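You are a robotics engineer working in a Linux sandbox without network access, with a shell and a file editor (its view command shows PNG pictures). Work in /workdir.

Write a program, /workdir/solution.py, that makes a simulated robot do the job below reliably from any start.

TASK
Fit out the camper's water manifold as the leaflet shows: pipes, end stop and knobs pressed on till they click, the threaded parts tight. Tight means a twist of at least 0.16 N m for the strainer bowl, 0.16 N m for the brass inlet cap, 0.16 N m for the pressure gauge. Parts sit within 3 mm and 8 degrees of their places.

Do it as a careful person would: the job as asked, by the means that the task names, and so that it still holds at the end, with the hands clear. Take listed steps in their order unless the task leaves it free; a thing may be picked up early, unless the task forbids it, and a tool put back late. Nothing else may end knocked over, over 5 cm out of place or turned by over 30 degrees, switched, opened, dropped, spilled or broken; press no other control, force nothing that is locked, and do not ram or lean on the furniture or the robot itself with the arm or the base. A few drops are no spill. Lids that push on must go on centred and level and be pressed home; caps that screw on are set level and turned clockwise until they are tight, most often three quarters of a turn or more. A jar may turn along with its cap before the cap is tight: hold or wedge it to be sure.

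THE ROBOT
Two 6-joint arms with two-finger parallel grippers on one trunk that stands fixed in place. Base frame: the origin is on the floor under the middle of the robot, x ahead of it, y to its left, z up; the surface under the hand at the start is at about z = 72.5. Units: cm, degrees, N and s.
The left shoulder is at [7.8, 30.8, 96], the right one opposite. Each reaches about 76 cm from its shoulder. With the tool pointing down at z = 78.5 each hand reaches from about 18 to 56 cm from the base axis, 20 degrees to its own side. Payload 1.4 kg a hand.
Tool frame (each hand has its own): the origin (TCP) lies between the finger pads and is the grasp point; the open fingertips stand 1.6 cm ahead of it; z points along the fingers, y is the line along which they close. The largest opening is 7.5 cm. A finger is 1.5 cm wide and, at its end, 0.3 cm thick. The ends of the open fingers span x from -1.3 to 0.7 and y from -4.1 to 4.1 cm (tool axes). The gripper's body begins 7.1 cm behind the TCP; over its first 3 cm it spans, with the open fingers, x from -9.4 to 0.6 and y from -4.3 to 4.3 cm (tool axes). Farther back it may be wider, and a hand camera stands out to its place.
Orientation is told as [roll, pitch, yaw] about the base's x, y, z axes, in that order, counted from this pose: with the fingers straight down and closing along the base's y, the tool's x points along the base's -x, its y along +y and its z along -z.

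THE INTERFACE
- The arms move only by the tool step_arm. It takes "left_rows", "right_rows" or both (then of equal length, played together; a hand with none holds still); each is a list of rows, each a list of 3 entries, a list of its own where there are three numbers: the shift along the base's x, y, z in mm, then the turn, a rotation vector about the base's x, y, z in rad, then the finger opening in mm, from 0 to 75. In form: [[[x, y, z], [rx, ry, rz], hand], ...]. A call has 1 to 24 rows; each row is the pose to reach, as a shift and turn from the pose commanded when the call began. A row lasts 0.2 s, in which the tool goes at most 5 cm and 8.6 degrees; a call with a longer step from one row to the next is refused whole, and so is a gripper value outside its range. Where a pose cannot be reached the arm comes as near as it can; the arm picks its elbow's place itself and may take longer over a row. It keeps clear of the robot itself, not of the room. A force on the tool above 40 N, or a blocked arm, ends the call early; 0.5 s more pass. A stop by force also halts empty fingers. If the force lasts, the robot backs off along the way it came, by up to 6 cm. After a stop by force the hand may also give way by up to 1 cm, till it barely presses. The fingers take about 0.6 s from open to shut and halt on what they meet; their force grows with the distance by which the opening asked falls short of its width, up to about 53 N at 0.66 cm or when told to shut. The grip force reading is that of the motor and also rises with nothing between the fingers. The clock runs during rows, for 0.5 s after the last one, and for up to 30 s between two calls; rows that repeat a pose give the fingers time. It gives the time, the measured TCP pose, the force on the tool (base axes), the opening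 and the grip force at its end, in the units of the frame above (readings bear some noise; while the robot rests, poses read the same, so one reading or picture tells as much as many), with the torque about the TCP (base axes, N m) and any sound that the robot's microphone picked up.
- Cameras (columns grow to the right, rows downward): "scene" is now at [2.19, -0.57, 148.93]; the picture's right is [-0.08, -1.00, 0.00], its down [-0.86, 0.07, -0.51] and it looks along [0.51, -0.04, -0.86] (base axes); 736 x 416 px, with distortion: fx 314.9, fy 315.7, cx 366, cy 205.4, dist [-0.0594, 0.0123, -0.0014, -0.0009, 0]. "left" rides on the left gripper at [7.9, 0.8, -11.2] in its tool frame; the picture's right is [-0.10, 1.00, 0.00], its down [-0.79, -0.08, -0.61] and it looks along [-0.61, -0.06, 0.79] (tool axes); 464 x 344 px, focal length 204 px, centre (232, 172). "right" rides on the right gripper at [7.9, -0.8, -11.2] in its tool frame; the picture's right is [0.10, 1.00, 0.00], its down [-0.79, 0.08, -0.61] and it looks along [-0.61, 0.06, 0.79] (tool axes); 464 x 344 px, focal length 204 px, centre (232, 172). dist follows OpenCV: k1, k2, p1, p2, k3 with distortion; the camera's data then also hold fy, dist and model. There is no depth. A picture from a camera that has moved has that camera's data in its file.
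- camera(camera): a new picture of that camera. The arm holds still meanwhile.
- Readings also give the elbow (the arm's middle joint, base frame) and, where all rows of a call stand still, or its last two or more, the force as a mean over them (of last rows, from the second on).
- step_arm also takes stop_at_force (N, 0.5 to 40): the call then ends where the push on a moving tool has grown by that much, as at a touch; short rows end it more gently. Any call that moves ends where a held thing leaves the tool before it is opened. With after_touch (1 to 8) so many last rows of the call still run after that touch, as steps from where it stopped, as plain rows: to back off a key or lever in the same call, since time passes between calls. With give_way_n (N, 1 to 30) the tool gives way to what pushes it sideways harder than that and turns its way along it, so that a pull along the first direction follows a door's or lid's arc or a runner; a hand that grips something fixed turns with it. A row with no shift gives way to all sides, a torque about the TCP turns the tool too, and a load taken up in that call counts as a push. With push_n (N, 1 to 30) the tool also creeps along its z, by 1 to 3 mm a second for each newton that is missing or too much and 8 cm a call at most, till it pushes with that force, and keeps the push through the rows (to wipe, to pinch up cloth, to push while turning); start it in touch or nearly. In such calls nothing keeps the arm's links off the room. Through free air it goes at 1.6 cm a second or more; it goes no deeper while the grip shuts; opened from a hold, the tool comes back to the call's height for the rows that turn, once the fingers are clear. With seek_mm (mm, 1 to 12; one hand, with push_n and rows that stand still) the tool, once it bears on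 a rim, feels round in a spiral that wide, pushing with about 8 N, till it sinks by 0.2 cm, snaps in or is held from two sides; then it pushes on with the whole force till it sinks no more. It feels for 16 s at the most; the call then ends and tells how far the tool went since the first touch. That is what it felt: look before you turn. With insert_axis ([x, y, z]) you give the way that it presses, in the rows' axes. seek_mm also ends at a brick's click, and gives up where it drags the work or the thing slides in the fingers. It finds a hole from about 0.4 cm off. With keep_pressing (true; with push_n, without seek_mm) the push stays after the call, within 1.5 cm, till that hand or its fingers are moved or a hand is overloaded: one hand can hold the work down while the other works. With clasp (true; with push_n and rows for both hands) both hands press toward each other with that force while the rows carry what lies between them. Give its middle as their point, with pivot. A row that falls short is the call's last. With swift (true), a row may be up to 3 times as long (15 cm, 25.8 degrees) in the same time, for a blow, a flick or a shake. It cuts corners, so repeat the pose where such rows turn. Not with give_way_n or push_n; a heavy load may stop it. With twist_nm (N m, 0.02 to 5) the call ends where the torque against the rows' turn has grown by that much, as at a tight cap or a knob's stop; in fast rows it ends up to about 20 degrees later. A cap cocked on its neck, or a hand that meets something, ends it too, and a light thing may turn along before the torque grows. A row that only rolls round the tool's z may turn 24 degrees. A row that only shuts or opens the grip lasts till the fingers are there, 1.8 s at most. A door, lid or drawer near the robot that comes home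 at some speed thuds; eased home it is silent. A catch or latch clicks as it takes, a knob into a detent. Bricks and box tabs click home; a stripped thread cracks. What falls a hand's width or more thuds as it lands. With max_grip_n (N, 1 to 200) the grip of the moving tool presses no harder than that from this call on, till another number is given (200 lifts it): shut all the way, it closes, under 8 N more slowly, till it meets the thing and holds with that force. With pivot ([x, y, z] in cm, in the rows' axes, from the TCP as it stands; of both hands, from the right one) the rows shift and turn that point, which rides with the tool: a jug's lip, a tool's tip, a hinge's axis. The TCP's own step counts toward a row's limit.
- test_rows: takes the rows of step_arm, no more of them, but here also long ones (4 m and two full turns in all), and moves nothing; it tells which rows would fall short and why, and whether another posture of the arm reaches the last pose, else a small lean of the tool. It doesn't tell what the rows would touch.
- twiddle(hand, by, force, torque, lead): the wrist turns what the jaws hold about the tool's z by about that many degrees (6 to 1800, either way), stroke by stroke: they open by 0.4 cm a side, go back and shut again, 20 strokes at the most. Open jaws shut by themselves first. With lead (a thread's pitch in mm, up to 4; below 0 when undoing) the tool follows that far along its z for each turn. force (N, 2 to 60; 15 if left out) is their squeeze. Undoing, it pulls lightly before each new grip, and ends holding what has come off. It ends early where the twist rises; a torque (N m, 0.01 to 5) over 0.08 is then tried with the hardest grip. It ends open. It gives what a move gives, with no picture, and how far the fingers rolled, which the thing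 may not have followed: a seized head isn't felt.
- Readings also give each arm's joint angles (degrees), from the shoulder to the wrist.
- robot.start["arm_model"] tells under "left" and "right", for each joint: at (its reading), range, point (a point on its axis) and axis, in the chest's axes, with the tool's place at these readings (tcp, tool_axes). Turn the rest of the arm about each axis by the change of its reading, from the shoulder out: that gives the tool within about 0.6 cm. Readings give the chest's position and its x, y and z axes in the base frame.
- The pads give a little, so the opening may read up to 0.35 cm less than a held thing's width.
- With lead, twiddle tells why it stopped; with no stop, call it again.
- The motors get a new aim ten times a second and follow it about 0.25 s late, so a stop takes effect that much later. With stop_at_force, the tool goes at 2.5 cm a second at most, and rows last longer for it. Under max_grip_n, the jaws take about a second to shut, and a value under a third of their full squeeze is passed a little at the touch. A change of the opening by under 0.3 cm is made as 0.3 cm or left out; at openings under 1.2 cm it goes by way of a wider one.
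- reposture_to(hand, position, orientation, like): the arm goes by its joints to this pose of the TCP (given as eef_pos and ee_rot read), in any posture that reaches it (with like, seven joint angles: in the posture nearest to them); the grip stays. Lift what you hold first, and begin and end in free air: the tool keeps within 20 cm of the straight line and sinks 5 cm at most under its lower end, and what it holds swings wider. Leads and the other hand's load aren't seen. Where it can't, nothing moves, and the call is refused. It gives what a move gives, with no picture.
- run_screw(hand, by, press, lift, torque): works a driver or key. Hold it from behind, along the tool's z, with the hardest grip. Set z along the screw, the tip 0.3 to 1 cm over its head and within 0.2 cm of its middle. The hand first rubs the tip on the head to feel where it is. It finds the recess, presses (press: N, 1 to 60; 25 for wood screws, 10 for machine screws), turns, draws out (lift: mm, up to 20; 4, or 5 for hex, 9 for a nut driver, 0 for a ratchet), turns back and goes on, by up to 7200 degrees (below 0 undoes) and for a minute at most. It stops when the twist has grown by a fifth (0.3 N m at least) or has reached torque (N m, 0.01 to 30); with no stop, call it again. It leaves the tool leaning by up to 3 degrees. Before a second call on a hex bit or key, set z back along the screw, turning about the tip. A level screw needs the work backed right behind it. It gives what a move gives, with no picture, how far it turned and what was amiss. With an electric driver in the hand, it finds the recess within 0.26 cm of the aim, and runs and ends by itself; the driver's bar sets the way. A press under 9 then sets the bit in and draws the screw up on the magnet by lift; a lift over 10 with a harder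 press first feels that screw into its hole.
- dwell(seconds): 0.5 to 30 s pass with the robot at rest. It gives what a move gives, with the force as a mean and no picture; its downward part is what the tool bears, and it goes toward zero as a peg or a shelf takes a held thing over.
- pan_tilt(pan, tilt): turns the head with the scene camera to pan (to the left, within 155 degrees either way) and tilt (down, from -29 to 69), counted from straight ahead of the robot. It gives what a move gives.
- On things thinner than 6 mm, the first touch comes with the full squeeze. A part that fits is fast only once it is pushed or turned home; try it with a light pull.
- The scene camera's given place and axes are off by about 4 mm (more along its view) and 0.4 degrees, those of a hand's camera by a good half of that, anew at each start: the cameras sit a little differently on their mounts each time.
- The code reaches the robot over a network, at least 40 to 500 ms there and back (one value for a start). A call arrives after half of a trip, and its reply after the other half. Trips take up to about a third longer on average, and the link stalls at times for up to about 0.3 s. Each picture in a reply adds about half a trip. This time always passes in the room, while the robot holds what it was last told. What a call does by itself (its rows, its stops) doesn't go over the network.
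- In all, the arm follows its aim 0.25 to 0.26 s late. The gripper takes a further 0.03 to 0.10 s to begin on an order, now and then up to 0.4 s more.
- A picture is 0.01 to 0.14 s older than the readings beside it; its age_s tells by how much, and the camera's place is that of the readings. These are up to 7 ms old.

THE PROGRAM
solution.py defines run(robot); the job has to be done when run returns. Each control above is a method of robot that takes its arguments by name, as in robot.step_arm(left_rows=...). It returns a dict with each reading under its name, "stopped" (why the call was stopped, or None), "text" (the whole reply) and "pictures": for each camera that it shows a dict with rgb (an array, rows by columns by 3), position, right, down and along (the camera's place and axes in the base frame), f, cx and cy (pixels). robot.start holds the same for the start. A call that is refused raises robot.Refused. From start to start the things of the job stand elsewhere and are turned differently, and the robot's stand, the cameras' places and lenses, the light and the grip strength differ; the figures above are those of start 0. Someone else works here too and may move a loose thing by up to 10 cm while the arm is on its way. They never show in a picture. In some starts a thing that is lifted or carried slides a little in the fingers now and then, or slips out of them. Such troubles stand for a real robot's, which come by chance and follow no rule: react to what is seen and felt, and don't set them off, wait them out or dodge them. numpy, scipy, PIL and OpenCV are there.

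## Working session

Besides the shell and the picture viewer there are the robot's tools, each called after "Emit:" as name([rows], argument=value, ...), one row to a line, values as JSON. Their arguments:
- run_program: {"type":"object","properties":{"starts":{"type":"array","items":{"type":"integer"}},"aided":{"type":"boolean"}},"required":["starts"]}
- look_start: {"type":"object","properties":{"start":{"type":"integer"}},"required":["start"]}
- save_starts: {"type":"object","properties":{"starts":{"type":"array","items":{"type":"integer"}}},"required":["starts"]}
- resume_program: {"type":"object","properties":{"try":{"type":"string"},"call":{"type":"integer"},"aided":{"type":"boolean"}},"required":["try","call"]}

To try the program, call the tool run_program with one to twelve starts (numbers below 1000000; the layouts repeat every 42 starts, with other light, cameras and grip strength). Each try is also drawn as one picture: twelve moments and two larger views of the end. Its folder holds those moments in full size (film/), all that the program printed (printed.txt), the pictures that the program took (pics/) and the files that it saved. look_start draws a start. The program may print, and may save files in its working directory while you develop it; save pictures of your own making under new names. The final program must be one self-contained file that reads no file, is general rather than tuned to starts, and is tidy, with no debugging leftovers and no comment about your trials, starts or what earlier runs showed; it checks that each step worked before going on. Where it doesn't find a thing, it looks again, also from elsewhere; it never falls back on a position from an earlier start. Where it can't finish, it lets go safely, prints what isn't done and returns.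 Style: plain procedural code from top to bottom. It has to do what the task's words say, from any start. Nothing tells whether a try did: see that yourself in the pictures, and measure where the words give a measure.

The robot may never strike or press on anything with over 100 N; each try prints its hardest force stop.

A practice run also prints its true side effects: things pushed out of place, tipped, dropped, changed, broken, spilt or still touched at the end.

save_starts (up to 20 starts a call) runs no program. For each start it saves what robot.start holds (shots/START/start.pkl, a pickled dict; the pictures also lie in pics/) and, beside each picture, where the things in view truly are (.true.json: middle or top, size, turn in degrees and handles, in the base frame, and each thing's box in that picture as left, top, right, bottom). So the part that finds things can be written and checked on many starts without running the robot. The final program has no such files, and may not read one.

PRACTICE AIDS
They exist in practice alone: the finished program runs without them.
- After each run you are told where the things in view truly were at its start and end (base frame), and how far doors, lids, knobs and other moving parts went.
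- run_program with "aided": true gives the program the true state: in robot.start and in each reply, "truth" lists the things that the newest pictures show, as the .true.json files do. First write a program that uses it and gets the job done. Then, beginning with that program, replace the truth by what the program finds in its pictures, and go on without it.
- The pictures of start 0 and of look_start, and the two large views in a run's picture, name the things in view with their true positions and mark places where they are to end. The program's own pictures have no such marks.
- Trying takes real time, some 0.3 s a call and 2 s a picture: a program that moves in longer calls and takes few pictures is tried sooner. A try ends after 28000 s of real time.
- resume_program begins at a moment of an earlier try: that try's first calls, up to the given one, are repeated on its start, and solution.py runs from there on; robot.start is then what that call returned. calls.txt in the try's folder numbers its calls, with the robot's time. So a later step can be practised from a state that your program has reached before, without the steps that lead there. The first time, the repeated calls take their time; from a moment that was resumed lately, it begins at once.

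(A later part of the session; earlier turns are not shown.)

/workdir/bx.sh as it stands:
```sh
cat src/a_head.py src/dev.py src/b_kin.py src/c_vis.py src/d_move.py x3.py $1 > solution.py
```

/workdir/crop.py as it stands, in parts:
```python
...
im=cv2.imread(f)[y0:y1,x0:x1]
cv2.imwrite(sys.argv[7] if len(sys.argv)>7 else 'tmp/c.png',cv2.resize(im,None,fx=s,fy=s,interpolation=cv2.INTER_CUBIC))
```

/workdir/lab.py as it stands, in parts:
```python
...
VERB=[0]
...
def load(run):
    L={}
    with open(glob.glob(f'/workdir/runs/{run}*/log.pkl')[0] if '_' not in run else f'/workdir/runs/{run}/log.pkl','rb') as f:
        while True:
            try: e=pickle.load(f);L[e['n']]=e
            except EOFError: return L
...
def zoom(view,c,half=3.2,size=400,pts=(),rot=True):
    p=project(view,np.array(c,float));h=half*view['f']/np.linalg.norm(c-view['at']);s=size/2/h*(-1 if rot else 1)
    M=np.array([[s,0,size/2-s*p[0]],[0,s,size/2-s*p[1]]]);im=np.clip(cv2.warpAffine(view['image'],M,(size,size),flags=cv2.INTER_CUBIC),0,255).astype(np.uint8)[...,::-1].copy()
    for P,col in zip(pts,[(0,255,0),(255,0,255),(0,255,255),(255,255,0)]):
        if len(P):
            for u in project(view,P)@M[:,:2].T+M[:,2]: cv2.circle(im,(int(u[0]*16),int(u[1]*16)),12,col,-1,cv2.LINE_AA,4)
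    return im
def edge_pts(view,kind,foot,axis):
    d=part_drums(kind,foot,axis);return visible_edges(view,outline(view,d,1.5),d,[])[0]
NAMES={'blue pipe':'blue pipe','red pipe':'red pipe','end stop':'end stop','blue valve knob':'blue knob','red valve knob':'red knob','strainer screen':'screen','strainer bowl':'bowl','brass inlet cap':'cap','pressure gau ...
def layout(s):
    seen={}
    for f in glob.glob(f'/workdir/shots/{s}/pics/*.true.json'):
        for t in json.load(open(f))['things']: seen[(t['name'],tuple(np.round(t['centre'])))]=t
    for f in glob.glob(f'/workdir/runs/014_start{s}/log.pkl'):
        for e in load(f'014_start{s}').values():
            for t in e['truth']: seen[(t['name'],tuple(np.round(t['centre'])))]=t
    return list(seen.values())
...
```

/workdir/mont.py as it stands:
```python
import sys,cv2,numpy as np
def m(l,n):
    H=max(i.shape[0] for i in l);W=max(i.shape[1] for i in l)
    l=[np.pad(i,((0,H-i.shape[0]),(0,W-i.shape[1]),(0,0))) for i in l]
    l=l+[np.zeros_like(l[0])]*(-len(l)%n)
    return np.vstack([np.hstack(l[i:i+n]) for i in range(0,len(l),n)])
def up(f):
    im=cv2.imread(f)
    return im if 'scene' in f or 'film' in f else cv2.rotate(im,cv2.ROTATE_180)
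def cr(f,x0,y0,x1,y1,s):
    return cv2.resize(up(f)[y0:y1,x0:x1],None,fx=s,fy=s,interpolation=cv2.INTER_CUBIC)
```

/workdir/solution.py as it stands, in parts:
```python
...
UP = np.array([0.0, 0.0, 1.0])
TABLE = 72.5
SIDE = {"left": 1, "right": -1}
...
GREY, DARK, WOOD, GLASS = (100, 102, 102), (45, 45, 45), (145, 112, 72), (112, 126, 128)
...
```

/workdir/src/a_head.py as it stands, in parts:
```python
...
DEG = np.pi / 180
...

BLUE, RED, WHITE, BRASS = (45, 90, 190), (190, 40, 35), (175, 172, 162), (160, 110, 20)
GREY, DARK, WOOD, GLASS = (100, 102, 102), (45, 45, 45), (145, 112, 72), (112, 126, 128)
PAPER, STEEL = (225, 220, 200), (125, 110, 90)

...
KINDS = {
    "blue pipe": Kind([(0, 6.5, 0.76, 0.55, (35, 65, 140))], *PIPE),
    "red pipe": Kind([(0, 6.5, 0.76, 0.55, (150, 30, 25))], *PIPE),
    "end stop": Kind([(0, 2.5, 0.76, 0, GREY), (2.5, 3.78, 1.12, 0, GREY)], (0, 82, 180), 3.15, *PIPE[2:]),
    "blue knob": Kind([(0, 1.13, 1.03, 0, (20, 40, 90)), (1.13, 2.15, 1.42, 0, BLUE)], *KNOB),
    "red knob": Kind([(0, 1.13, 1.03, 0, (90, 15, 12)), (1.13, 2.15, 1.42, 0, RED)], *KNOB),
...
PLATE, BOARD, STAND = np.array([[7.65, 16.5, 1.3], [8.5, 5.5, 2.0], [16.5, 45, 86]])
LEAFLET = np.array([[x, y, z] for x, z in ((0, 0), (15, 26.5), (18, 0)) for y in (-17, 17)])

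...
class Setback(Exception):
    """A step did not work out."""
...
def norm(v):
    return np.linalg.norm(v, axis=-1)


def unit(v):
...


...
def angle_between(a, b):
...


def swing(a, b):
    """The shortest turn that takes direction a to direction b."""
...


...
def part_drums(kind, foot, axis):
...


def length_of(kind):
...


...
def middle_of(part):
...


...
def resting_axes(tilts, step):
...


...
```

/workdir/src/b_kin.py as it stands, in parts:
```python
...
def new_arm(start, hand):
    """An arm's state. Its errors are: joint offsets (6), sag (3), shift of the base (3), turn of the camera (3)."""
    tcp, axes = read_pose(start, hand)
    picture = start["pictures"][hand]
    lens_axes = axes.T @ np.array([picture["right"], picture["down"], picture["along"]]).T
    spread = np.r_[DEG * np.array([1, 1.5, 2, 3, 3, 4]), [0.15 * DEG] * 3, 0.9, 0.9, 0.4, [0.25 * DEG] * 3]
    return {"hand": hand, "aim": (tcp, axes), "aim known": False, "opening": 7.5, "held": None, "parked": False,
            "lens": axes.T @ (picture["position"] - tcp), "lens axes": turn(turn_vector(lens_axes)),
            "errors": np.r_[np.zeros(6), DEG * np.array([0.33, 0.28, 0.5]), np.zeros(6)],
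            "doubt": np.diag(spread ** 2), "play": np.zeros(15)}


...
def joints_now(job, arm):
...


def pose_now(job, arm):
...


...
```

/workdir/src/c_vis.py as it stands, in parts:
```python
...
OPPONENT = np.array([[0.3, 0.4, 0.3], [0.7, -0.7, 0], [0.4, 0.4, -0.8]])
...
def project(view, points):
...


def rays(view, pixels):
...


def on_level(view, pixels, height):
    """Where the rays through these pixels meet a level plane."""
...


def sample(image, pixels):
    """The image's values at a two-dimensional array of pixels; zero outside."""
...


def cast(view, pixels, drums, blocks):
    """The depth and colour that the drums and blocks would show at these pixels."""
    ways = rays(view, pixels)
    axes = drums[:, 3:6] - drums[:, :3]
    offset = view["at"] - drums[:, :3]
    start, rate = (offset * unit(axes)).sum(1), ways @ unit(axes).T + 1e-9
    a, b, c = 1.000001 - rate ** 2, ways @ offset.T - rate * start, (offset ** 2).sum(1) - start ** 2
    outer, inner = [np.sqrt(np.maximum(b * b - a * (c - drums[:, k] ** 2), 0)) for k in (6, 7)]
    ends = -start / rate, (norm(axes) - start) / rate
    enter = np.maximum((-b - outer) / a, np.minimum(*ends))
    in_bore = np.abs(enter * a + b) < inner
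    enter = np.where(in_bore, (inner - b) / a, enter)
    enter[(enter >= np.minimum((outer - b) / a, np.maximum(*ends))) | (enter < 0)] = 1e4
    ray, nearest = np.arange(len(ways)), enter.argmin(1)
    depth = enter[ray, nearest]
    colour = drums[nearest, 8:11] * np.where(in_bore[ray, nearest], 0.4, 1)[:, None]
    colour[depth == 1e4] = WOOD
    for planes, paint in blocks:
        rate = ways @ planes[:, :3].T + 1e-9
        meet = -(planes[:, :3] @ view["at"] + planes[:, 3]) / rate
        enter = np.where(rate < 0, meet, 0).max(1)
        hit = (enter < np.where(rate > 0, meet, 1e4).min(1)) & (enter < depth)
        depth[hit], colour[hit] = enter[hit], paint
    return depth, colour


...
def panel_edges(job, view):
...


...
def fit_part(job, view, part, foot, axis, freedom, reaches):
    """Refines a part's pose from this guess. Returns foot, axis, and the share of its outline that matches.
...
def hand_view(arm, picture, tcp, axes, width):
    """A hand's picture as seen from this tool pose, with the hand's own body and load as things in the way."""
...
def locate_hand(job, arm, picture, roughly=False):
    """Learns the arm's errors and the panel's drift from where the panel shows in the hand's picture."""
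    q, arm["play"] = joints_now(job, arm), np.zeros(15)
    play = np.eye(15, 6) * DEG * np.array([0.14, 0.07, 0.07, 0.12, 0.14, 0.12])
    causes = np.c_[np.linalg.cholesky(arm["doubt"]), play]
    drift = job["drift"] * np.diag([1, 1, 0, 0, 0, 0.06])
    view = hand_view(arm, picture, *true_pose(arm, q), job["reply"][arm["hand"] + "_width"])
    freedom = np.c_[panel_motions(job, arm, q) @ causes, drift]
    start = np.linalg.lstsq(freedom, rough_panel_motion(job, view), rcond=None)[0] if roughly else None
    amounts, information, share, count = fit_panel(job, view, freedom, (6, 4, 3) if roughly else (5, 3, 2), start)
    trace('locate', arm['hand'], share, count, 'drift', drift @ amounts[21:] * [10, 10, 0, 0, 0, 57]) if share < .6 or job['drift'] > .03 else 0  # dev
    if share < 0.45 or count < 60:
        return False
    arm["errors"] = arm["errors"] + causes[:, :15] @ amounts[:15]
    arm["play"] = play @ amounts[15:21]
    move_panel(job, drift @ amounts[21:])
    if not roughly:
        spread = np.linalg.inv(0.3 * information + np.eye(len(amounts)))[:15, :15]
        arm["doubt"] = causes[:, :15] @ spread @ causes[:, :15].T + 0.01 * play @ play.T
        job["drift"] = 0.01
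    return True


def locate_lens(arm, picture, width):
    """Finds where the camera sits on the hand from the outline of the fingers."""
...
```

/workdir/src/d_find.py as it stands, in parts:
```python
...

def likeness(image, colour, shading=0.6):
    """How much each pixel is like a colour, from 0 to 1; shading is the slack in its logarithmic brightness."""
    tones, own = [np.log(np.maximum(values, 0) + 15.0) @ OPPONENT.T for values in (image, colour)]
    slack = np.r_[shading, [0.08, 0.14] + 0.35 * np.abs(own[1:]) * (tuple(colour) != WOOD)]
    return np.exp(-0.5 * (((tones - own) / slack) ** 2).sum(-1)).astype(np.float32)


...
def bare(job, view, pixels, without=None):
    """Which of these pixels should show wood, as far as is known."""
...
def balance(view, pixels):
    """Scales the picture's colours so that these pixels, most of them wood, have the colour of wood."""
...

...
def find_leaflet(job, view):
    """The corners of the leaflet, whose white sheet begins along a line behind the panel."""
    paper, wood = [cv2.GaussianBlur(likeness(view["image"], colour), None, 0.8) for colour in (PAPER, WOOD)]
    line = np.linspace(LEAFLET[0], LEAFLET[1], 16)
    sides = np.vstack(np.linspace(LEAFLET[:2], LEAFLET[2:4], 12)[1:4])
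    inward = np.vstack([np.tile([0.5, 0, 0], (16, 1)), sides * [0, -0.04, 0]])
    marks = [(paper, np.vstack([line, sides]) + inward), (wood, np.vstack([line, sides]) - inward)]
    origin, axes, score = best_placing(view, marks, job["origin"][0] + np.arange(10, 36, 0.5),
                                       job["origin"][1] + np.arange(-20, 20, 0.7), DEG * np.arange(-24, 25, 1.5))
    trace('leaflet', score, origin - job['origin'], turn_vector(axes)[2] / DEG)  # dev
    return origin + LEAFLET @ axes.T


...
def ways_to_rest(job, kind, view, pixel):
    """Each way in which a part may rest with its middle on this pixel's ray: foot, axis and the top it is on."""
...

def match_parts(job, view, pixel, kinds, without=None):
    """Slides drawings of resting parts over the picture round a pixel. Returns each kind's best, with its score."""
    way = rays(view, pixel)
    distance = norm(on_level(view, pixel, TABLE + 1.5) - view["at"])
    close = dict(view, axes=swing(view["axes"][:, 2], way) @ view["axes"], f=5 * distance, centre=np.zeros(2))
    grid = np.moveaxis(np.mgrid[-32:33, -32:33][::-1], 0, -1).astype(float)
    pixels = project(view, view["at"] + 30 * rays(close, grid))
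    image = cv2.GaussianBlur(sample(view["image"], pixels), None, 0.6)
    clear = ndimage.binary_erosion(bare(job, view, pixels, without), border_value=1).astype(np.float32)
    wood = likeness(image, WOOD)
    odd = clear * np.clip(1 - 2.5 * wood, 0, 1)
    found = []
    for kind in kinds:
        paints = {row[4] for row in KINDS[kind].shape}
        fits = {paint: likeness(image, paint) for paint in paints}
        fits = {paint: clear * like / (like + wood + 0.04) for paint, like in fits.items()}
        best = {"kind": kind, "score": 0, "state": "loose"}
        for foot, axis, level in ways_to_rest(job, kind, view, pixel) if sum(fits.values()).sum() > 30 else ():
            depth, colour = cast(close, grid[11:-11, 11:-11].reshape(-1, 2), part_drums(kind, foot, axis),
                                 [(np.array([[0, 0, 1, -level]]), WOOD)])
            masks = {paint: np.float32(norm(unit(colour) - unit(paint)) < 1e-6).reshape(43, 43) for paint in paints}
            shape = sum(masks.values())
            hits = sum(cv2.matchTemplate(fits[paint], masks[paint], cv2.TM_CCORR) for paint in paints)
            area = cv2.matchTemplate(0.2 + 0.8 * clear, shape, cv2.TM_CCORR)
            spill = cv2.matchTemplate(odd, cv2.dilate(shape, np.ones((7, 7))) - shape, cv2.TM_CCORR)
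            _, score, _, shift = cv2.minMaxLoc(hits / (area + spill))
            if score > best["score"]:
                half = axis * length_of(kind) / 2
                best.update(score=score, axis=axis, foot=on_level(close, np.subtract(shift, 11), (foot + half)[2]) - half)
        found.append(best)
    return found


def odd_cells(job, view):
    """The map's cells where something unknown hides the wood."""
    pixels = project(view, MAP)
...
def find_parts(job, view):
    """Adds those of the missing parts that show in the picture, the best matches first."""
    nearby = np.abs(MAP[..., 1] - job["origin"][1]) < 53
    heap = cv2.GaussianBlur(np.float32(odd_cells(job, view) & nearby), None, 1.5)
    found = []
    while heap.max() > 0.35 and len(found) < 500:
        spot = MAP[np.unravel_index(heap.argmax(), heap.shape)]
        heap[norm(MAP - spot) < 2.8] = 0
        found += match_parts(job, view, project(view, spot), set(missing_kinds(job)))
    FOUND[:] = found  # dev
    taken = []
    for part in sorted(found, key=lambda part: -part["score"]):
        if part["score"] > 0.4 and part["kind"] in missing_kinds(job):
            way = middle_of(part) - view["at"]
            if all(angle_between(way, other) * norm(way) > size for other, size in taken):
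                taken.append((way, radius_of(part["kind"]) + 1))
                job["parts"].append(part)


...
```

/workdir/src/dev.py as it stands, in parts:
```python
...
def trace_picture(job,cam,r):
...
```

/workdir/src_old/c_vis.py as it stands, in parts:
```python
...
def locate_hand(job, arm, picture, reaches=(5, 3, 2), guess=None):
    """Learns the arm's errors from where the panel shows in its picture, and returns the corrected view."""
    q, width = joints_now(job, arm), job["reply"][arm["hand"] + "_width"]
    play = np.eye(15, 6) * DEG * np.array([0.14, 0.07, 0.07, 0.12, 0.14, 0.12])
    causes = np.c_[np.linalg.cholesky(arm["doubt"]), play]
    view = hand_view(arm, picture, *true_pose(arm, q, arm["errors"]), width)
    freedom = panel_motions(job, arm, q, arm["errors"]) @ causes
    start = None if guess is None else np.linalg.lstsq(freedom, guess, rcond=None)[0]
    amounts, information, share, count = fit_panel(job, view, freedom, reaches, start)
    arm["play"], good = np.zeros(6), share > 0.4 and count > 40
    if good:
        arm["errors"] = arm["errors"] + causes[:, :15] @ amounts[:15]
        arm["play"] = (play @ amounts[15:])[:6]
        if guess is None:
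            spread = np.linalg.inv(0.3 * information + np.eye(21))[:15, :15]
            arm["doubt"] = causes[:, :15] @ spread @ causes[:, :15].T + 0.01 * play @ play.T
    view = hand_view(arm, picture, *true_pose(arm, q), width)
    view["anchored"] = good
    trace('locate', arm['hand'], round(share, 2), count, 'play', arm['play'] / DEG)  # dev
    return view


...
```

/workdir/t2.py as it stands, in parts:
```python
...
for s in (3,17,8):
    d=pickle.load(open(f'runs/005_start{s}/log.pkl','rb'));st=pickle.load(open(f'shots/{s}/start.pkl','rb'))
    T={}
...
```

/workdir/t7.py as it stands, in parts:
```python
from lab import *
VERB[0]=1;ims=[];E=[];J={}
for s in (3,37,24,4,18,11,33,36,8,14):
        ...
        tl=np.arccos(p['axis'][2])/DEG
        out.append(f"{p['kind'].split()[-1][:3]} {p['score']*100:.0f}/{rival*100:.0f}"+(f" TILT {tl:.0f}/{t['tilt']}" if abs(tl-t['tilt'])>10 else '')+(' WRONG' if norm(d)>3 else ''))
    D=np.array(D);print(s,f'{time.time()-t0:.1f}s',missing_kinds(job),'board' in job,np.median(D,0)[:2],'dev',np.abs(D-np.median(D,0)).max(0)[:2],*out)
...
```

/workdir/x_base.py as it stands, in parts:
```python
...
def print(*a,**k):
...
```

```bash
cd /workdir && cat >> lab.py <<'EOF'
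def true_parts(s,job,v):
    T=layout(s);pn=[t for t in T if t['name']=='manifold panel']
    c=np.array(pn[0]['centre']) if pn else np.r_[np.round((job['origin'][:2]-[4.3,3])/5)*5+[4.35,3],0]
    off=(job['origin']-c)*LEVEL;P=[]
    for t in T:
        if t['name'] in NAMES and not any(norm(middle_of(p)-off-t['centre'])<1.5 for p in P):
            k=NAMES[t['name']];m=t['centre']+off;ax=UP
            if t['tilt']>5:
                ax=max([fit_part(dict(job,parts=[]),v,dict(kind=k),m-a*length_of(k)/2,a,np.diag([.1,.1,.01,.001,.001,.2]),(2,1.5))[1:][::-1] for a in resting_axes([t['tilt']],15)],key=lambda r:r[0])[1]
            P.append(dict(kind=k,foot=m-ax*length_of(k)/2,axis=ax,state='loose'))
    return P,off
EOF
cat > t8.py <<'EOF'
from lab import *
J=pickle.load(open('tmp/J.pkl','rb'));C={}
tone=lambda c:np.log(np.maximum(c,0)+15.)@OPPONENT.T
for s,(job,v) in J.items():
    P,off=true_parts(s,job,v)
    for p in P:
        f,a,sh=fit_part(dict(job,parts=[]),v,p,p['foot'],p['axis'],np.diag([.3,.3,.01,.001,.001,.1]),(2,1.5))
        px=(project(v,middle_of(p))+np.moveaxis(np.mgrid[-15:16,-15:16][::-1],0,-1))
        d,c=cast(v,px.reshape(-1,2),part_drums(p['kind'],f,a),[(np.array([[0,0,1,-TABLE-2*('pipe' in p['kind'])]]),WOOD)]);im=sample(v['image'],px)
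        for u in np.unique(c,axis=0):
            m=(c==u).all(1).reshape(31,31);e=ndimage.binary_erosion(m,iterations=3 if tuple(u)==WOOD else 1);m=e if e.sum()>4 else m
            if m.sum()>4: C.setdefault((p['kind'] if tuple(u)!=WOOD else 'board' if 'pipe' in p['kind'] else 'wood',tuple(u.astype(int).tolist())),[]).append(im[m])
    C.setdefault(('paper',PAPER),[]).append(sample(v['image'],project(v,np.linspace(job['leaflet'][0],job['leaflet'][1],30)[None,2:-2]+[.6,0,1]))[0])
for k,l in sorted(C.items()):
    M=np.array([np.median(x,0) for x in l]);print(k,np.median(M,0).round(),tone(np.median(M,0)),'between',tone(M).std(0),'within',np.median([tone(x).std(0) for x in l],0))
EOF
python t8.py
```

```text
('blue knob', (20, 40, 90)) [52. 53. 58.] [ 4.23 -0.01 -0.07] between [0.11 0.03 0.07] within [0.1  0.05 0.11]
('blue knob', (45, 90, 190)) [ 62.  97. 152.] [ 4.73 -0.27 -0.47] between [0.04 0.03 0.03] within [0.16 0.05 0.07]
('blue pipe', (14, 26, 56)) [17. 25. 55.] [ 3.79 -0.16 -0.53] between [0.22 0.14 0.19] within [0.27 0.1  0.19]
('blue pipe', (35, 65, 140)) [47. 52. 70.] [ 4.25 -0.05 -0.22] between [0.07 0.03 0.05] within [0.1  0.06 0.1 ]
('board', (145, 112, 72)) [188. 142.  82.] [4.99 0.18 0.49] between [0.03 0.01 0.01] within [0.24 0.05 0.06]
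('bowl', (25, 25, 25)) [33. 25. 16.] [3.67 0.12 0.28] between [0.25 0.02 0.03] within [0.12 0.02 0.05]
('bowl', (112, 126, 128)) [124. 129. 114.] [ 4.93 -0.02  0.07] between [0.05 0.01 0.01] within [0.2  0.02 0.03]
('cap', (135, 85, 10)) [100.  69.  25.] [4.3  0.22 0.73] between [0.29 0.05 0.16] within [0.13 0.02 0.09]
('cap', (200, 150, 45)) [208. 157.  59.] [4.97 0.18 0.78] between [0.22 0.03 0.05] within [0.12 0.02 0.07]
('end stop', (100, 102, 102)) [121. 111.  95.] [4.82 0.05 0.14] between [0.07 0.01 0.02] within [0.19 0.02 0.03]
('gauge', (125, 110, 90)) [96. 75. 48.] [4.46 0.15 0.37] between [0.09 0.03 0.06] within [0.07 0.01 0.03]
('gauge', (160, 110, 20)) [183. 142.  70.] [4.94 0.16 0.59] between [0. 0. 0.] within [0.22 0.02 0.07]
('gauge', (230, 230, 230)) [247. 229. 193.] [5.47 0.05 0.16] between [0.23 0.02 0.05] within [0.06 0.01 0.01]
('paper', (225, 220, 200)) [212. 190. 153.] [5.29 0.07 0.2 ] between [0.05 0.   0.01] within [0.08 0.01 0.03]
('red knob', (90, 15, 12)) [99. 44. 26.] [4.17 0.46 0.56] between [0.1  0.05 0.04] within [0.14 0.09 0.06]
('red knob', (190, 40, 35)) [211.  58.  43.] [4.57 0.79 0.63] between [0.04 0.03 0.02] within [0.16 0.06 0.04]
('red pipe', (60, 12, 10)) [88. 11.  6.] [3.61 0.95 0.73] between [0.25 0.17 0.07] within [0.26 0.16 0.06]
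('red pipe', (150, 30, 25)) [122.  36.  18.] [4.09 0.7  0.74] between [0.07 0.04 0.03] within [0.12 0.06 0.05]
('screen', (34, 34, 34)) [26. 20. 12.] [3.52 0.11 0.26] between [0.27 0.03 0.06] within [0.13 0.01 0.02]
('screen', (85, 85, 85)) [77. 68. 55.] [4.4  0.07 0.17] between [0.09 0.01 0.02] within [0.12 0.02 0.03]
('wood', (145, 112, 72)) [136. 105.  68.] [4.75 0.16 0.38] between [0.04 0.01 0.01] within [0.05 0.01 0.02]
```

```bash
cd /workdir && cat > ed.py <<'EOF'
def sub(f,*pairs):
    f='/workdir/'+f;s=open(f).read()
    for a,b in zip(pairs[::2],pairs[1::2]):
        assert s.count(a)==1,(f,s.count(a),a)
        s=s.replace(a,b)
    open(f,'w').write(s)
def fn(f,name,text):
    import re
    f='/workdir/'+f;s=open(f).read();i=s.index('def '+name+'(');m=re.search(r'\n\n\n(?=\S)|\n*\Z',s[i:])
    open(f,'w').write(s[:i]+(text.strip('\n')+'\n\n\n' if text else '')+s[i+m.end():])
EOF
python - <<'EOF'
from ed import *
sub('src/a_head.py','''BLUE, RED, WHITE, BRASS = (45, 90, 190), (190, 40, 35), (175, 172, 162), (160, 110, 20)
GREY, DARK, WOOD, GLASS = (100, 102, 102), (45, 45, 45), (145, 112, 72), (112, 126, 128)
PAPER, STEEL = (225, 220, 200), (125, 110, 90)''','''BLUE, RED, WHITE, BRASS = (55, 95, 185), (195, 52, 46), (180, 176, 170), (155, 115, 35)
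GREY, DARK, WOOD, GLASS = (105, 105, 106), (45, 45, 45), (135, 112, 86), (112, 126, 133)
PAPER, STEEL = (200, 193, 185), (90, 82, 74)''',
'(35, 65, 140)','(40, 56, 105)','(150, 30, 25)','(125, 34, 24)','(0, 82, 180)','(82, 0, 180)','(20, 40, 90)','(38, 48, 78)','(90, 15, 12)','(92, 34, 26)','(85, 85, 85)','(75, 72, 70)','(25, 25, 25)','(30, 26, 22)','(135, 85, 10)','(115, 80, 22)','(200, 150, 45)','(193, 152, 58)')
fn('src/d_find.py','likeness','''
def likeness(image, colour):
    """How much each pixel is like a colour, from 0 to 1, with much slack for shading."""
    tones, own = [np.log(np.maximum(values, 0) + 15.0) @ OPPONENT.T for values in (image, colour)]
    slack = [0.6, 0.035, 0.065] + np.abs(own) * [0, 0.3, 0.3]
    return np.exp(-0.5 * (((tones - own) / slack) ** 2).sum(-1)).astype(np.float32)
''')
fn('src/d_find.py','match_parts','''
def match_parts(job, view, pixel, kinds, without=None):
    """Slides drawings of resting parts over the picture round a pixel. Returns each kind's best, with its score."""
    distance = norm(on_level(view, pixel, TABLE + 1.5) - view["at"])
    close = dict(view, axes=swing(view["axes"][:, 2], rays(view, pixel)) @ view["axes"], f=5 * distance, centre=0)
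    grid = np.moveaxis(np.mgrid[-32.0:33, -32:33][::-1], 0, -1)
    pixels = project(view, view["at"] + 30 * rays(close, grid))
    image = cv2.GaussianBlur(sample(view["image"], pixels), None, 0.6)
    clear = np.float32(ndimage.binary_erosion(bare(job, view, pixels, without), border_value=1))
    wood = likeness(image, WOOD)
    found = []
    for kind in kinds:
        fits = {row[4]: likeness(image, row[4]) for row in KINDS[kind].shape}
        fits = {paint: clear * like / (like + wood + 0.03) for paint, like in fits.items()}
        odd = clear * np.clip(1 - 2.5 * wood, 0, 1) * (0.3 + 0.7 * np.max(list(fits.values()), axis=0))
        best = {"kind": kind, "score": 0, "state": "loose"}
        for foot, axis, level in ways_to_rest(job, kind, view, pixel) if np.sum(odd > 0.75) > 30 else ():
            colour = cast(close, grid[11:-11, 11:-11].reshape(-1, 2), part_drums(kind, foot, axis),
                          [(np.array([[0, 0, 1, -level]]), WOOD)])[1].reshape(43, 43, 3)
            masks = {paint: np.float32(norm(unit(colour) - unit(paint)) < 1e-6) for paint in fits}
            shape = sum(masks.values())
            if STEEL in masks and abs(axis[2]) > 0.5:  # upright steel mirrors the table
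                del masks[STEEL]
            hits = sum(cv2.matchTemplate(fits[paint], mask, cv2.TM_CCORR) for paint, mask in masks.items())
            area = cv2.matchTemplate(0.2 + 0.8 * clear, sum(masks.values()), cv2.TM_CCORR)
            spill = cv2.matchTemplate(odd, cv2.dilate(shape, np.ones((9, 9))) - shape, cv2.TM_CCORR)
            _, score, _, shift = cv2.minMaxLoc(hits / (area + spill + 10))
            score -= 0.07 * (abs(axis[2] - np.cos(KINDS[kind].tilts[0] * DEG)) > 0.01)
            if score > best["score"]:
                half = axis * length_of(kind) / 2
                middle = on_level(close, np.subtract(shift, 11), (foot + half)[2])
                best.update(score=score, axis=axis, foot=middle - half)
        found.append(best)
    return found
''')
EOF
sed -i 's/^VERB\[0\]=1;//' t7.py; export OMP_NUM_THREADS=1; python t7.py 0
```

```text
3 9.4s [] True [-0.57 -0.67] dev [ 6.74 11.02] pip 78/1 gau 78/60 pip 78/0 bow 76/61 kno 74/0 kno 73/0 kno 71/15 kno 70/15 sto 58/50 scr 57/53 WRONG cap 51/57 pip 43/0 pip 42/0
37 10.3s [] True [0.08 0.67] dev [34.86 49.58] bow 79/51 pip 78/15 pip 77/0 kno 74/0 kno 72/16 kno 70/14 kno 68/18 cap 68/67 scr 59/55 WRONG sto 57/51 gau 53/50 TILT 0/92 WRONG pip 43/21 pip 41/0
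24 7.8s [] True [-0.05  0.45] dev [11.29  4.01] gau 81/58 pip 78/0 pip 77/0 bow 77/61 kno 76/0 kno 74/0 kno 72/15 kno 71/17 cap 63/63 sto 58/49 scr 57/53 WRONG pip 52/0 pip 47/9
4 7.8s [] True [ 0.18 -0.19] dev [42.27 10.35] gau 86/56 pip 79/0 pip 78/0 bow 78/58 kno 76/0 kno 73/16 kno 73/13 kno 72/12 cap 65/67 scr 60/55 WRONG sto 57/50 pip 51/19 pip 45/8
18 9.5s [] True [-0.19 -0.03] dev [0.21 0.23] cap 86/72 bow 85/49 gau 84/49 kno 77/0 pip 76/0 kno 76/9 kno 75/14 pip 74/0 kno 74/23 sto 65/53 pip 62/0 scr 60/51 pip 58/9
11 8.3s [] True [0.12 0.31] dev [35.64 14.15] gau 86/59 bow 81/50 pip 79/0 pip 79/15 cap 73/69 kno 73/0 kno 73/16 kno 70/13 kno 70/15 sto 62/60 scr 59/55 WRONG pip 47/22 pip 43/21
33 9.2s [] True [-0.25  0.39] dev [0.24 0.23] bow 83/48 cap 82/71 gau 81/53 pip 77/0 kno 77/0 pip 74/0 kno 74/11 kno 73/16 kno 72/0 sto 63/56 scr 62/52 pip 56/0 pip 53/7
36 9.9s [] True [1.02 0.34] dev [38.37  6.4 ] gau 84/57 cap 82/70 bow 79/49 pip 79/0 pip 78/11 kno 76/16 kno 75/11 kno 74/0 kno 74/12 sto 67/65 pip 57/0 pip 57/8 scr 55/51 WRONG
8 7.1s [] True [-0.06  0.1 ] dev [11.11 11.11] gau 83/0 cap 81/71 pip 80/0 bow 79/50 pip 79/0 kno 75/0 kno 74/0 kno 72/14 kno 72/17 sto 63/51 scr 56/53 WRONG pip 47/0 pip 46/0
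14 10.9s [] True [-0.34  0.08] dev [16.79 18.58] gau 87/59 cap 84/73 bow 83/51 kno 77/6 pip 76/0 pip 76/0 kno 73/15 kno 72/18 kno 72/27 sto 68/51 pip 59/0 pip 54/16 scr 54/51 WRONG
```

```bash
cd /workdir && cat > t9.py <<'EOF'
from lab import *
J=pickle.load(open('tmp/J.pkl','rb'));ims=[]
for s in map(int,sys.argv[1:]):
    job,v=J[s];im=np.clip(sample(v['image'],project(v,MAP)),0,255).astype(np.uint8)
    j=dict(job,parts=[]);b=bare(j,v,project(v,MAP));o=odd_cells(j,v)
    im=cv2.resize(im,None,fx=3,fy=3,interpolation=cv2.INTER_CUBIC)
    for m,c in((b,(0,255,0)),(o,(255,0,255))):
        cv2.drawContours(im,cv2.findContours(cv2.resize(m.astype(np.uint8),None,fx=3,fy=3,interpolation=0),cv2.RETR_LIST,1)[0],-1,c)
    im=im[::-1,::-1,::-1].copy()
    for p in job['parts']:
        m=middle_of(p);cv2.putText(im,p['kind'].split()[-1][:3],(int((75-m[1])*6)+10,int((90-m[0])*6)),0,.4,(0,255,255))
    ims.append(im[:,100:850])
cv2.imwrite('tmp/c.png',mont.m(ims,2))
EOF
python t9.py 3 37
```

```text
(no output)
```

View /workdir/tmp/c.png

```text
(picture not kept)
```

```bash
cd /workdir && python - <<'EOF'
from ed import *
sub('src/a_head.py','for y in (-17, 17)','for y in (-21.2, 21.2)','(40, 56, 105)','(43, 55, 92)','(193, 152, 58)','(195, 155, 64)')
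sub('src/d_find.py','slack = [0.6, 0.035, 0.065] + np.abs(own) * [0, 0.3, 0.3]','slack = np.hypot([0.6, 0.045, 0.085], own * [0, 0.4, 0.4] * (1 if colour != WOOD else 0.5))',
'clear * like / (like + wood + 0.03)','clear * like / (like + 2 * wood + 0.03)',
'''    return origin + LEAFLET @ axes.T
''','''    return origin + (LEAFLET * [1, 1.02, 1] - [0.2, 0, 0]) @ axes.T
''')
EOF
export OMP_NUM_THREADS=1; python t7.py 0
```

```text
3 7.1s [] True [-0.53 -0.67] dev [1.58 1.33] bow 78/60 gau 78/60 pip 75/0 pip 75/13 kno 69/20 kno 69/18 kno 69/10 kno 68/13 sto 66/52 cap 59/65 pip 46/0 scr 45/46 pip 45/22
37 8.6s [] True [0.01 0.64] dev [0.55 0.2 ] bow 80/56 pip 76/23 pip 74/0 cap 72/70 kno 70/18 kno 68/20 kno 68/17 sto 66/56 kno 66/22 scr 59/53 pip 47/20 pip 45/0 gau 44/54
24 7.0s [] True [-0.04  0.45] dev [0.55 0.23] gau 86/62 bow 79/60 pip 75/0 pip 73/0 kno 71/16 kno 70/15 kno 70/18 kno 69/19 cap 68/68 sto 67/54 scr 60/53 pip 53/0 pip 50/10
4 8.2s [] True [ 0.18 -0.17] dev [0.59 0.22] gau 88/59 bow 80/58 pip 76/21 pip 75/0 kno 72/15 kno 71/18 kno 71/18 cap 70/70 kno 69/18 sto 67/55 pip 53/19 scr 52/44 pip 49/9
18 6.9s [] True [-0.2  -0.01] dev [0.21 0.22] cap 88/72 gau 88/56 bow 84/54 kno 74/14 kno 72/7 kno 72/3 kno 72/16 sto 71/56 pip 69/13 pip 68/0 scr 66/53 pip 61/0 pip 58/9
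11 6.9s [] True [0.12 0.32] dev [0.35 0.09] gau 87/58 bow 80/50 cap 79/72 pip 74/1 pip 72/26 kno 69/20 kno 68/18 sto 68/65 kno 68/13 kno 68/21 scr 59/44 pip 51/23 pip 47/21
33 8.6s [] True [-0.19  0.34] dev [0.26 0.28] gau 87/57 cap 84/71 bow 82/55 kno 73/9 kno 72/17 kno 71/19 pip 71/0 sto 69/61 kno 69/0 pip 67/0 scr 67/60 pip 56/6 pip 54/8
36 8.3s [] True [1.1  0.38] dev [0.37 0.13] gau 87/59 cap 85/72 bow 81/56 pip 74/0 pip 73/0 kno 73/17 kno 73/17 kno 72/15 kno 72/17 sto 69/69 pip 58/9 pip 58/17 scr 52/40
8 7.0s [] True [-0.1  0.1] dev [0.29 0.15] gau 85/61 cap 85/72 bow 80/56 pip 80/19 pip 76/0 kno 71/19 kno 70/14 kno 70/16 kno 70/20 sto 70/56 scr 58/53 pip 50/0 pip 49/0
14 7.3s [] True [-0.34  0.07] dev [0.32 0.13] gau 90/60 cap 87/73 bow 82/56 sto 74/56 kno 73/14 kno 71/17 pip 71/0 pip 70/0 kno 70/19 kno 68/8 pip 59/0 scr 59/52 pip 54/10
```

```bash
cd /workdir && python - <<'EOF'
from ed import *
sub('src/d_find.py','slack = np.hypot([0.6, 0.045, 0.085], own * [0, 0.4, 0.4] * (1 if colour != WOOD else 0.5))','slack = [0.6, 0.045, 0.09] if colour == WOOD else np.hypot([0.45, 0.05, 0.1], own * [0, 0.4, 0.4])',
'''        fits = {row[4]: likeness(image, row[4]) for row in KINDS[kind].shape}
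''','''        shape = KINDS[kind].shape
        paints = [row[4] for row in shape] + [tuple(BORE_SHADE * np.array(row[4])) for row in shape if row[3]]
        fits = {paint: likeness(image, paint) for paint in paints}
''','np.float32(norm(unit(colour) - unit(paint)) < 1e-6)','np.float32((colour == paint).all(2))',
'''            shape = sum(masks.values())
            if STEEL in masks and abs(axis[2]) > 0.5:''','''            whole = sum(masks.values())
            if STEEL in masks and axis @ close["axes"][:, 2] < -0.3:''','upright steel mirrors the table','steel seen at a slant mirrors the table','cv2.dilate(shape, np.ones((9, 9))) - shape','cv2.dilate(whole, np.ones((9, 9))) - whole')
sub('src/c_vis.py','nearest], 0.4, 1)','nearest], BORE_SHADE, 1)')
sub('src/a_head.py','(90, 82, 74)\n','(90, 82, 74)\nBORE_SHADE = 0.4\n')
EOF
sed -i 's/out.append(f/if p["score"]<.55 or p["score"]-rival<.15 or abs(tl-t["tilt"])>10 or norm(d)>3: out.append(f/' t7.py
export OMP_NUM_THREADS=1; (python t7.py 1 > tmp/o1 & python t7.py 2 > tmp/o2; wait); cat tmp/o1 tmp/o2; python t7.py 0
```

```text
3 7.9s [] True [-0.35 -0.83] dev [1.44 1.44] pip 54/12 pip 51/13 scr 46/47
37 9.3s [] True [0.06 0.53] dev [0.58 0.3 ] sto 70/61 scr 56/49 pip 53/11 pip 51/19 gau 45/56
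24 6.7s [] True [-0.04  0.32] dev [0.54 0.16] sto 72/58 scr 62/57
4 7.6s [] True [ 0.4  -0.14] dev [0.37 0.17] scr 57/45 pip 54/10
18 9.2s [] True [-0.07 -0.06] dev [0.2  0.27] sto 74/60
11 8.0s [] True [-0.02  0.43] dev [0.24 0.15] sto 70/63 scr 56/47 pip 53/23 pip 53/23
33 10.2s [] True [-0.22  0.37] dev [0.2  0.23] scr 69/57
36 9.6s [] True [0.78 0.77] dev [0.36 0.17] sto 70/63 scr 54/42
8 7.8s [] True [-0.14  0.08] dev [0.45 0.31] sto 73/59 scr 57/51 pip 54/0
14 8.2s [] True [-0.39  0.03] dev [0.42 0.13] scr 58/54
3 6.4s [] True [-0.7  -0.43] dev [1.45 0.29] gau 79/55 TILT 0/46 scr 55/54 pip 48/27 pip 46/26
37 8.1s ['blue pipe'] False [0.11 0.65] dev [0.53 0.37] scr 69/58 sto 64/57 pip 45/26 gau 44/54
24 6.3s [] True [-0.12  0.41] dev [0.44 0.21] sto 70/57 scr 66/57 pip 51/22 pip 49/22
4 7.5s [] True [-0.14 -0.32] dev [0.51 0.22] scr 60/47 pip 52/21 pip 49/21
18 6.6s ['red knob', 'bowl'] True [-0.35  0.01] dev [0.2  0.22] sto 75/60 pip 53/9
11 7.6s [] True [0.3  0.24] dev [0.25 0.15] sto 72/60 scr 58/48 pip 47/27 pip 44/25
33 9.9s [] True [0.02 0.39] dev [0.34 0.23] pip 54/10 pip 49/18
36 7.3s [] True [ 1.16 -0.24] dev [0.18 0.15] sto 70/61 scr 57/45 pip 55/12 pip 55/20
8 7.6s [] True [0.07 0.09] dev [0.38 0.16] sto 70/58 scr 65/52 pip 49/26 pip 45/26
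14 8.7s [] True [-0.28  0.24] dev [0.39 0.18] scr 66/56 pip 51/22
3 7.9s [] True [-0.53 -0.7 ] dev [1.36 0.21] gau 77/56 TILT 0/46 scr 50/51 pip 47/26 pip 46/26
37 9.7s [] True [0.11 0.64] dev [0.58 0.2 ] sto 69/60 scr 68/55 pip 48/24 pip 46/18 gau 44/56
24 6.6s [] True [-0.06  0.46] dev [0.53 0.21] sto 70/57 scr 64/56 pip 52/1 pip 50/20
4 6.6s [] True [ 0.18 -0.19] dev [0.59 0.23] scr 58/45 pip 53/22 pip 48/11
18 7.6s [] True [-0.2   0.03] dev [0.21 0.17] sto 72/58
11 7.2s [] True [0.14 0.31] dev [0.33 0.2 ] sto 69/62 scr 55/47 pip 50/26 pip 48/25
33 9.8s [] True [-0.21  0.39] dev [0.23 0.23] scr 74/60 sto 71/57 pip 55/6 pip 54/9
36 9.0s [] True [1.06 0.34] dev [0.34 0.14] sto 70/62 scr 56/42
8 7.5s [] True [-0.01  0.06] dev [0.38 0.19] sto 72/59 scr 64/55 pip 50/22 pip 49/22
14 8.5s [] True [-0.34  0.08] dev [0.41 0.17] scr 64/54 pip 53/11
```

```bash
cd /workdir && python - <<'EOF'
from ed import *
sub('src/d_find.py','part["score"] > 0.4 and','part["score"] > 0.33 and')
sub('src/c_vis.py','if share < 0.45 or count < 60:','if share < 0.45 + 0.15 * roughly or count < 60:')
open('src/d_find.py','a').write('''def take_picture(job, camera):
    reply = job["robot"].camera(camera=camera)
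    trace_picture(job, camera, reply)  # dev
    return reply["pictures"][camera]


def look(job, arm):
    """A new picture from a hand, with the camera placed by the panel where that shows, and the colours balanced."""
    picture = take_picture(job, arm["hand"])
    anchored = locate_hand(job, arm, picture)
    view = hand_view(arm, picture, *pose_now(job, arm), job["reply"][arm["hand"] + "_width"])
    if not anchored and len(panel_edges(job, view)[0]) > 200:
        job["drift"] = 0.5 * arm["known"]
        anchored = locate_hand(job, arm, picture, roughly=True) and locate_hand(job, arm, picture)
        view = hand_view(arm, picture, *pose_now(job, arm), job["reply"][arm["hand"] + "_width"])
    pixels = np.moveaxis(np.mgrid[0:2:0.06, 0:2:0.06], 0, -1) * view["centre"]
    balance(view, pixels[bare(job, view, pixels)])
    return dict(view, anchored=anchored)


def sight_part(job, view, part):
    """Finds a loose part again in a hand's picture, close to where it was taken to be."""
    best = part
    for _ in range(2):
        best = match_parts(job, view, project(view, middle_of(best)), [part["kind"]], part)[0]
        if best["score"] < 0.2:
            break
    if best["score"] < 0.33:
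        raise Setback(f"the {part['kind']} is not where it was seen")
    freedom = np.diag([0.4, 0.4, 0.05, 0.02, 0.02, 0.2])
    part["foot"], part["axis"], share = fit_part(job, view, part, best["foot"], best["axis"], freedom, (5, 3, 2))
    tr(job, 'sight', part, part['foot'], part['axis'], best['score'], share)  # dev
    if share < 0.35:
        raise Setback(f"what was taken for the {part['kind']} has another outline")


''')
sub('src/b_kin.py','"parked": False,\n            ','"parked": False,\n            "known": False, ')
EOF
sed -i '/^def snap/,$d' src/e_move.py; sed -i '/^def tool_axes/,$d' src/e_move.py
cat > t10.py <<'EOF'
from lab import *
J=pickle.load(open('tmp/J.pkl','rb'));CUR=[0];R=[];ims=[]
def take_picture(job,cam): return CUR[0]['pic']
import lab;lab.take_picture=take_picture
def tr(job,tag,part,f,a,*m): R.append(m)
lab.tr=tr
for s in map(int,sys.argv[1:]):
    job,v0=J[s];L=load(f'014_start{s}');P,off=true_parts(s,job,v0);start=pickle.load(open(f'shots/{s}/start.pkl','rb'));job['drift']=0;out=[]
    for h in SIDE:
        arm=new_arm(start,h)
        for i,e in enumerate([e for e in L.values() if e['cam']==h]):
            CUR[0]=e;job['reply']=e['job']['reply']
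            if i==0: locate_lens(arm,e['pic'],7.5)
            v=look(job,arm);arm['known']=i>=2
            if i<3: out.append('+' if v['anchored'] else 'NO');continue
            for p in job['parts']:
                m=middle_of(p);u=project(v,m)
                if norm(m-v['at'])<34 and 60<u[0]<400 and 40<u[1]<300 and bare(job,v,u[None,None]+[[[0,0],[20,0],[-20,0]]],p).all() and 'done' not in p:
                    p['done']=1;t=min(P,key=lambda t:norm(middle_of(t)-m));R.clear()
                    try: sight_part(job,v,p)
                    except Setback as x: out.append('FAIL')
                    d=job['axes'].T@(middle_of(p)-job['origin'])-(middle_of(t)-job['origin']);an=angle_between(p['axis'],t['axis'])/DEG
                    out.append(f"{p['kind'].split()[-1][:3]}{'' if v['anchored'] else '~'} "+('%.0f/%.0f'%tuple(100*np.array(R[0])) if R else '')+f" {norm(d)*10:.0f}mm"+(f' {an:.0f}deg' if an>4 else '')+';')
                    if an>10 or not R or R[0][1]<.55 or R[0][0]<.45: ims.append(zoom(v,m,4,200,[edge_pts(v,p['kind'],p['foot'],p['axis'])]))
    print(s,*out)
if ims: cv2.imwrite(f'tmp/h{sys.argv[1]}.png',mont.m(ims,7))
EOF
export OMP_NUM_THREADS=1; (python t10.py 3 37 24 4 > tmp/o1 2>&1 & python t10.py 18 11 36 8 > tmp/o2 2>&1; wait); cat tmp/o1 tmp/o2
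```

```text
3 + + + sto 76/54 1mm 8deg; kno 75/98 1mm; scr 72/76 1mm; bow 79/98 1mm; kno 76/99 2mm; kno 78/99 1mm; cap 82/98 1mm; + + + gau 71/46 1mm; pip 77/88 1mm; pip 54/95 1mm; pip 58/96 1mm; pip 62/96 1mm;
37 + NO NO kno~ 77/99 32mm; scr~ 62/57 33mm; kno~ 71/84 37mm; bow 78/80 4mm; kno 71/100 4mm; cap 58/98 5mm; + + + pip 79/96 5mm; pip 65/100 5mm; pip 56/100 5mm; FAIL gau 49/17 7mm 59deg; pip 68/95 4mm; sto~ 73/57 6mm;
24 + + + scr 72/70 1mm; bow 81/97 1mm; kno 75/100 0mm; kno 77/97 1mm; kno 68/98 1mm; kno 76/100 1mm; + + + pip 78/100 2mm; cap 85/100 1mm; pip 77/98 2mm; pip 58/98 1mm; pip 62/95 1mm; gau 81/62 1mm; sto 72/63 0mm;
4 + + + bow~ 79/93 4mm; cap~ 75/98 4mm; kno~ 79/100 5mm; scr~ 55/48 3mm; kno 72/99 1mm; kno 74/87 1mm; gau 89/53 1mm; kno 73/100 1mm; + + + pip 78/100 1mm; pip 78/99 0mm; pip 52/100 1mm; pip 47/100 1mm;
18 + + + bow 86/93 2mm; kno 74/97 1mm; kno 73/100 1mm; scr 60/47 3mm; kno 76/100 1mm; kno~ 78/95 2mm; cap 82/99 1mm; + + + pip 73/90 1mm; pip 73/97 2mm; pip 61/90 1mm; pip 65/88 2mm; sto~ 75/67 6mm 5deg; gau~ 89/46 7mm;
11 + + + scr 58/48 2mm; kno 77/100 1mm; kno 78/93 1mm; sto 74/49 7mm; bow~ 84/95 2mm; + + + pip 77/97 2mm; pip 53/100 2mm; pip 52/100 1mm; pip 56/100 1mm; cap~ 81/98 4mm; gau 81/54 1mm;
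36 + + + bow~ 85/95 8mm; kno~ 73/85 10mm; scr~ 61/48 5mm; kno 67/100 1mm; kno 77/99 1mm; kno 77/90 0mm; + + + gau 89/56 3mm; pip 79/92 2mm; FAIL sto 67/0 2mm 10deg; pip 77/95 2mm; pip 64/100 2mm; pip 54/100 1mm; cap 82/75 1mm;
8 + + + scr 76/78 1mm; kno 77/91 1mm; cap~ 85/97 4mm; bow~ 82/94 4mm; kno~ 74/99 4mm; kno~ 73/99 4mm; kno 57/94 1mm; + + + pip 78/93 2mm; pip 78/100 1mm; pip 57/100 1mm; pip 56/100 1mm; gau 81/59 1mm; sto 67/50 0mm 6deg;
```

```bash
cd /workdir && cat > t11.py <<'EOF'
from lab import *
J=pickle.load(open('tmp/J.pkl','rb'));s=37;job,v0=J[s];L=load(f'014_start{s}');start=pickle.load(open(f'shots/{s}/start.pkl','rb'));job['drift']=0
arm=new_arm(start,'left');ims=[];VERB[0]=1
for i,e in enumerate([e for e in L.values() if e['cam']=='left'][:3]):
    job['reply']=e['job']['reply']
    if i==0: locate_lens(arm,e['pic'],7.5)
    print(locate_hand(job,arm,e['pic'],True),locate_hand(job,arm,e['pic']),arm['errors'][:9]/DEG,arm['errors'][9:12],joints_now(job,arm)/DEG,np.sqrt(np.diag(arm['doubt']))[:6]/DEG)
    v=hand_view(arm,e['pic'],*pose_now(job,arm),7.5);im=e['pic']['rgb'][...,::-1].copy()
    for u in project(v,panel_edges(job,v)[0]): cv2.circle(im,(int(u[0]+.5),int(u[1]+.5)),0,(0,255,0))
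    ims.append(im[::-1,::-1])
a=mont.m(ims,3);b=np.hstack([cv2.imread(f'tmp/h{k}.png')[:200,:n] for k,n in((3,800),(18,1400))]);b=cv2.resize(b,(a.shape[1],200*a.shape[1]//b.shape[1]))
cv2.imwrite('tmp/c.png',np.vstack([a,b]))
EOF
python t11.py
```

```text
lens 0.9444444444444444 [-0.27  0.25 -0.45  0.    0.    0.  ]
True True [ 0.41 -0.62  0.31  3.34  1.31 -0.85  0.26  0.29  0.5 ] [-0.43  0.72  0.06] [-33.09  59.59 -68.93 -13.96  -0.15   0.36] [0.71 1.21 1.75 1.2  0.53 0.77]
locate left 0.05952380952380952 35 drift [0.01 0.06 0.   0.   0.   0.  ]
locate left 0.1009009009009009 56 drift [ 0.  0.  0.  0.  0. -0.]
False False [ 0.41 -0.62  0.31  3.34  1.31 -0.85  0.26  0.29  0.5 ] [-0.43  0.72  0.06] [-33.48  61.94 -57.7  -31.78  12.85  34.75] [0.71 1.21 1.75 1.2  0.53 0.77]
locate left 0.10982658959537572 57 drift [0. 0. 0. 0. 0. 0.]
True False [ 2.82  6.74 -3.68 11.   -0.37 -3.19 -0.32 -0.8   0.22] [-0.38 -1.57 -1.99] [-30.55  61.32 -57.25 -39.54 -14.01 -22.39] [0.71 1.21 1.75 1.2  0.53 0.77]
```

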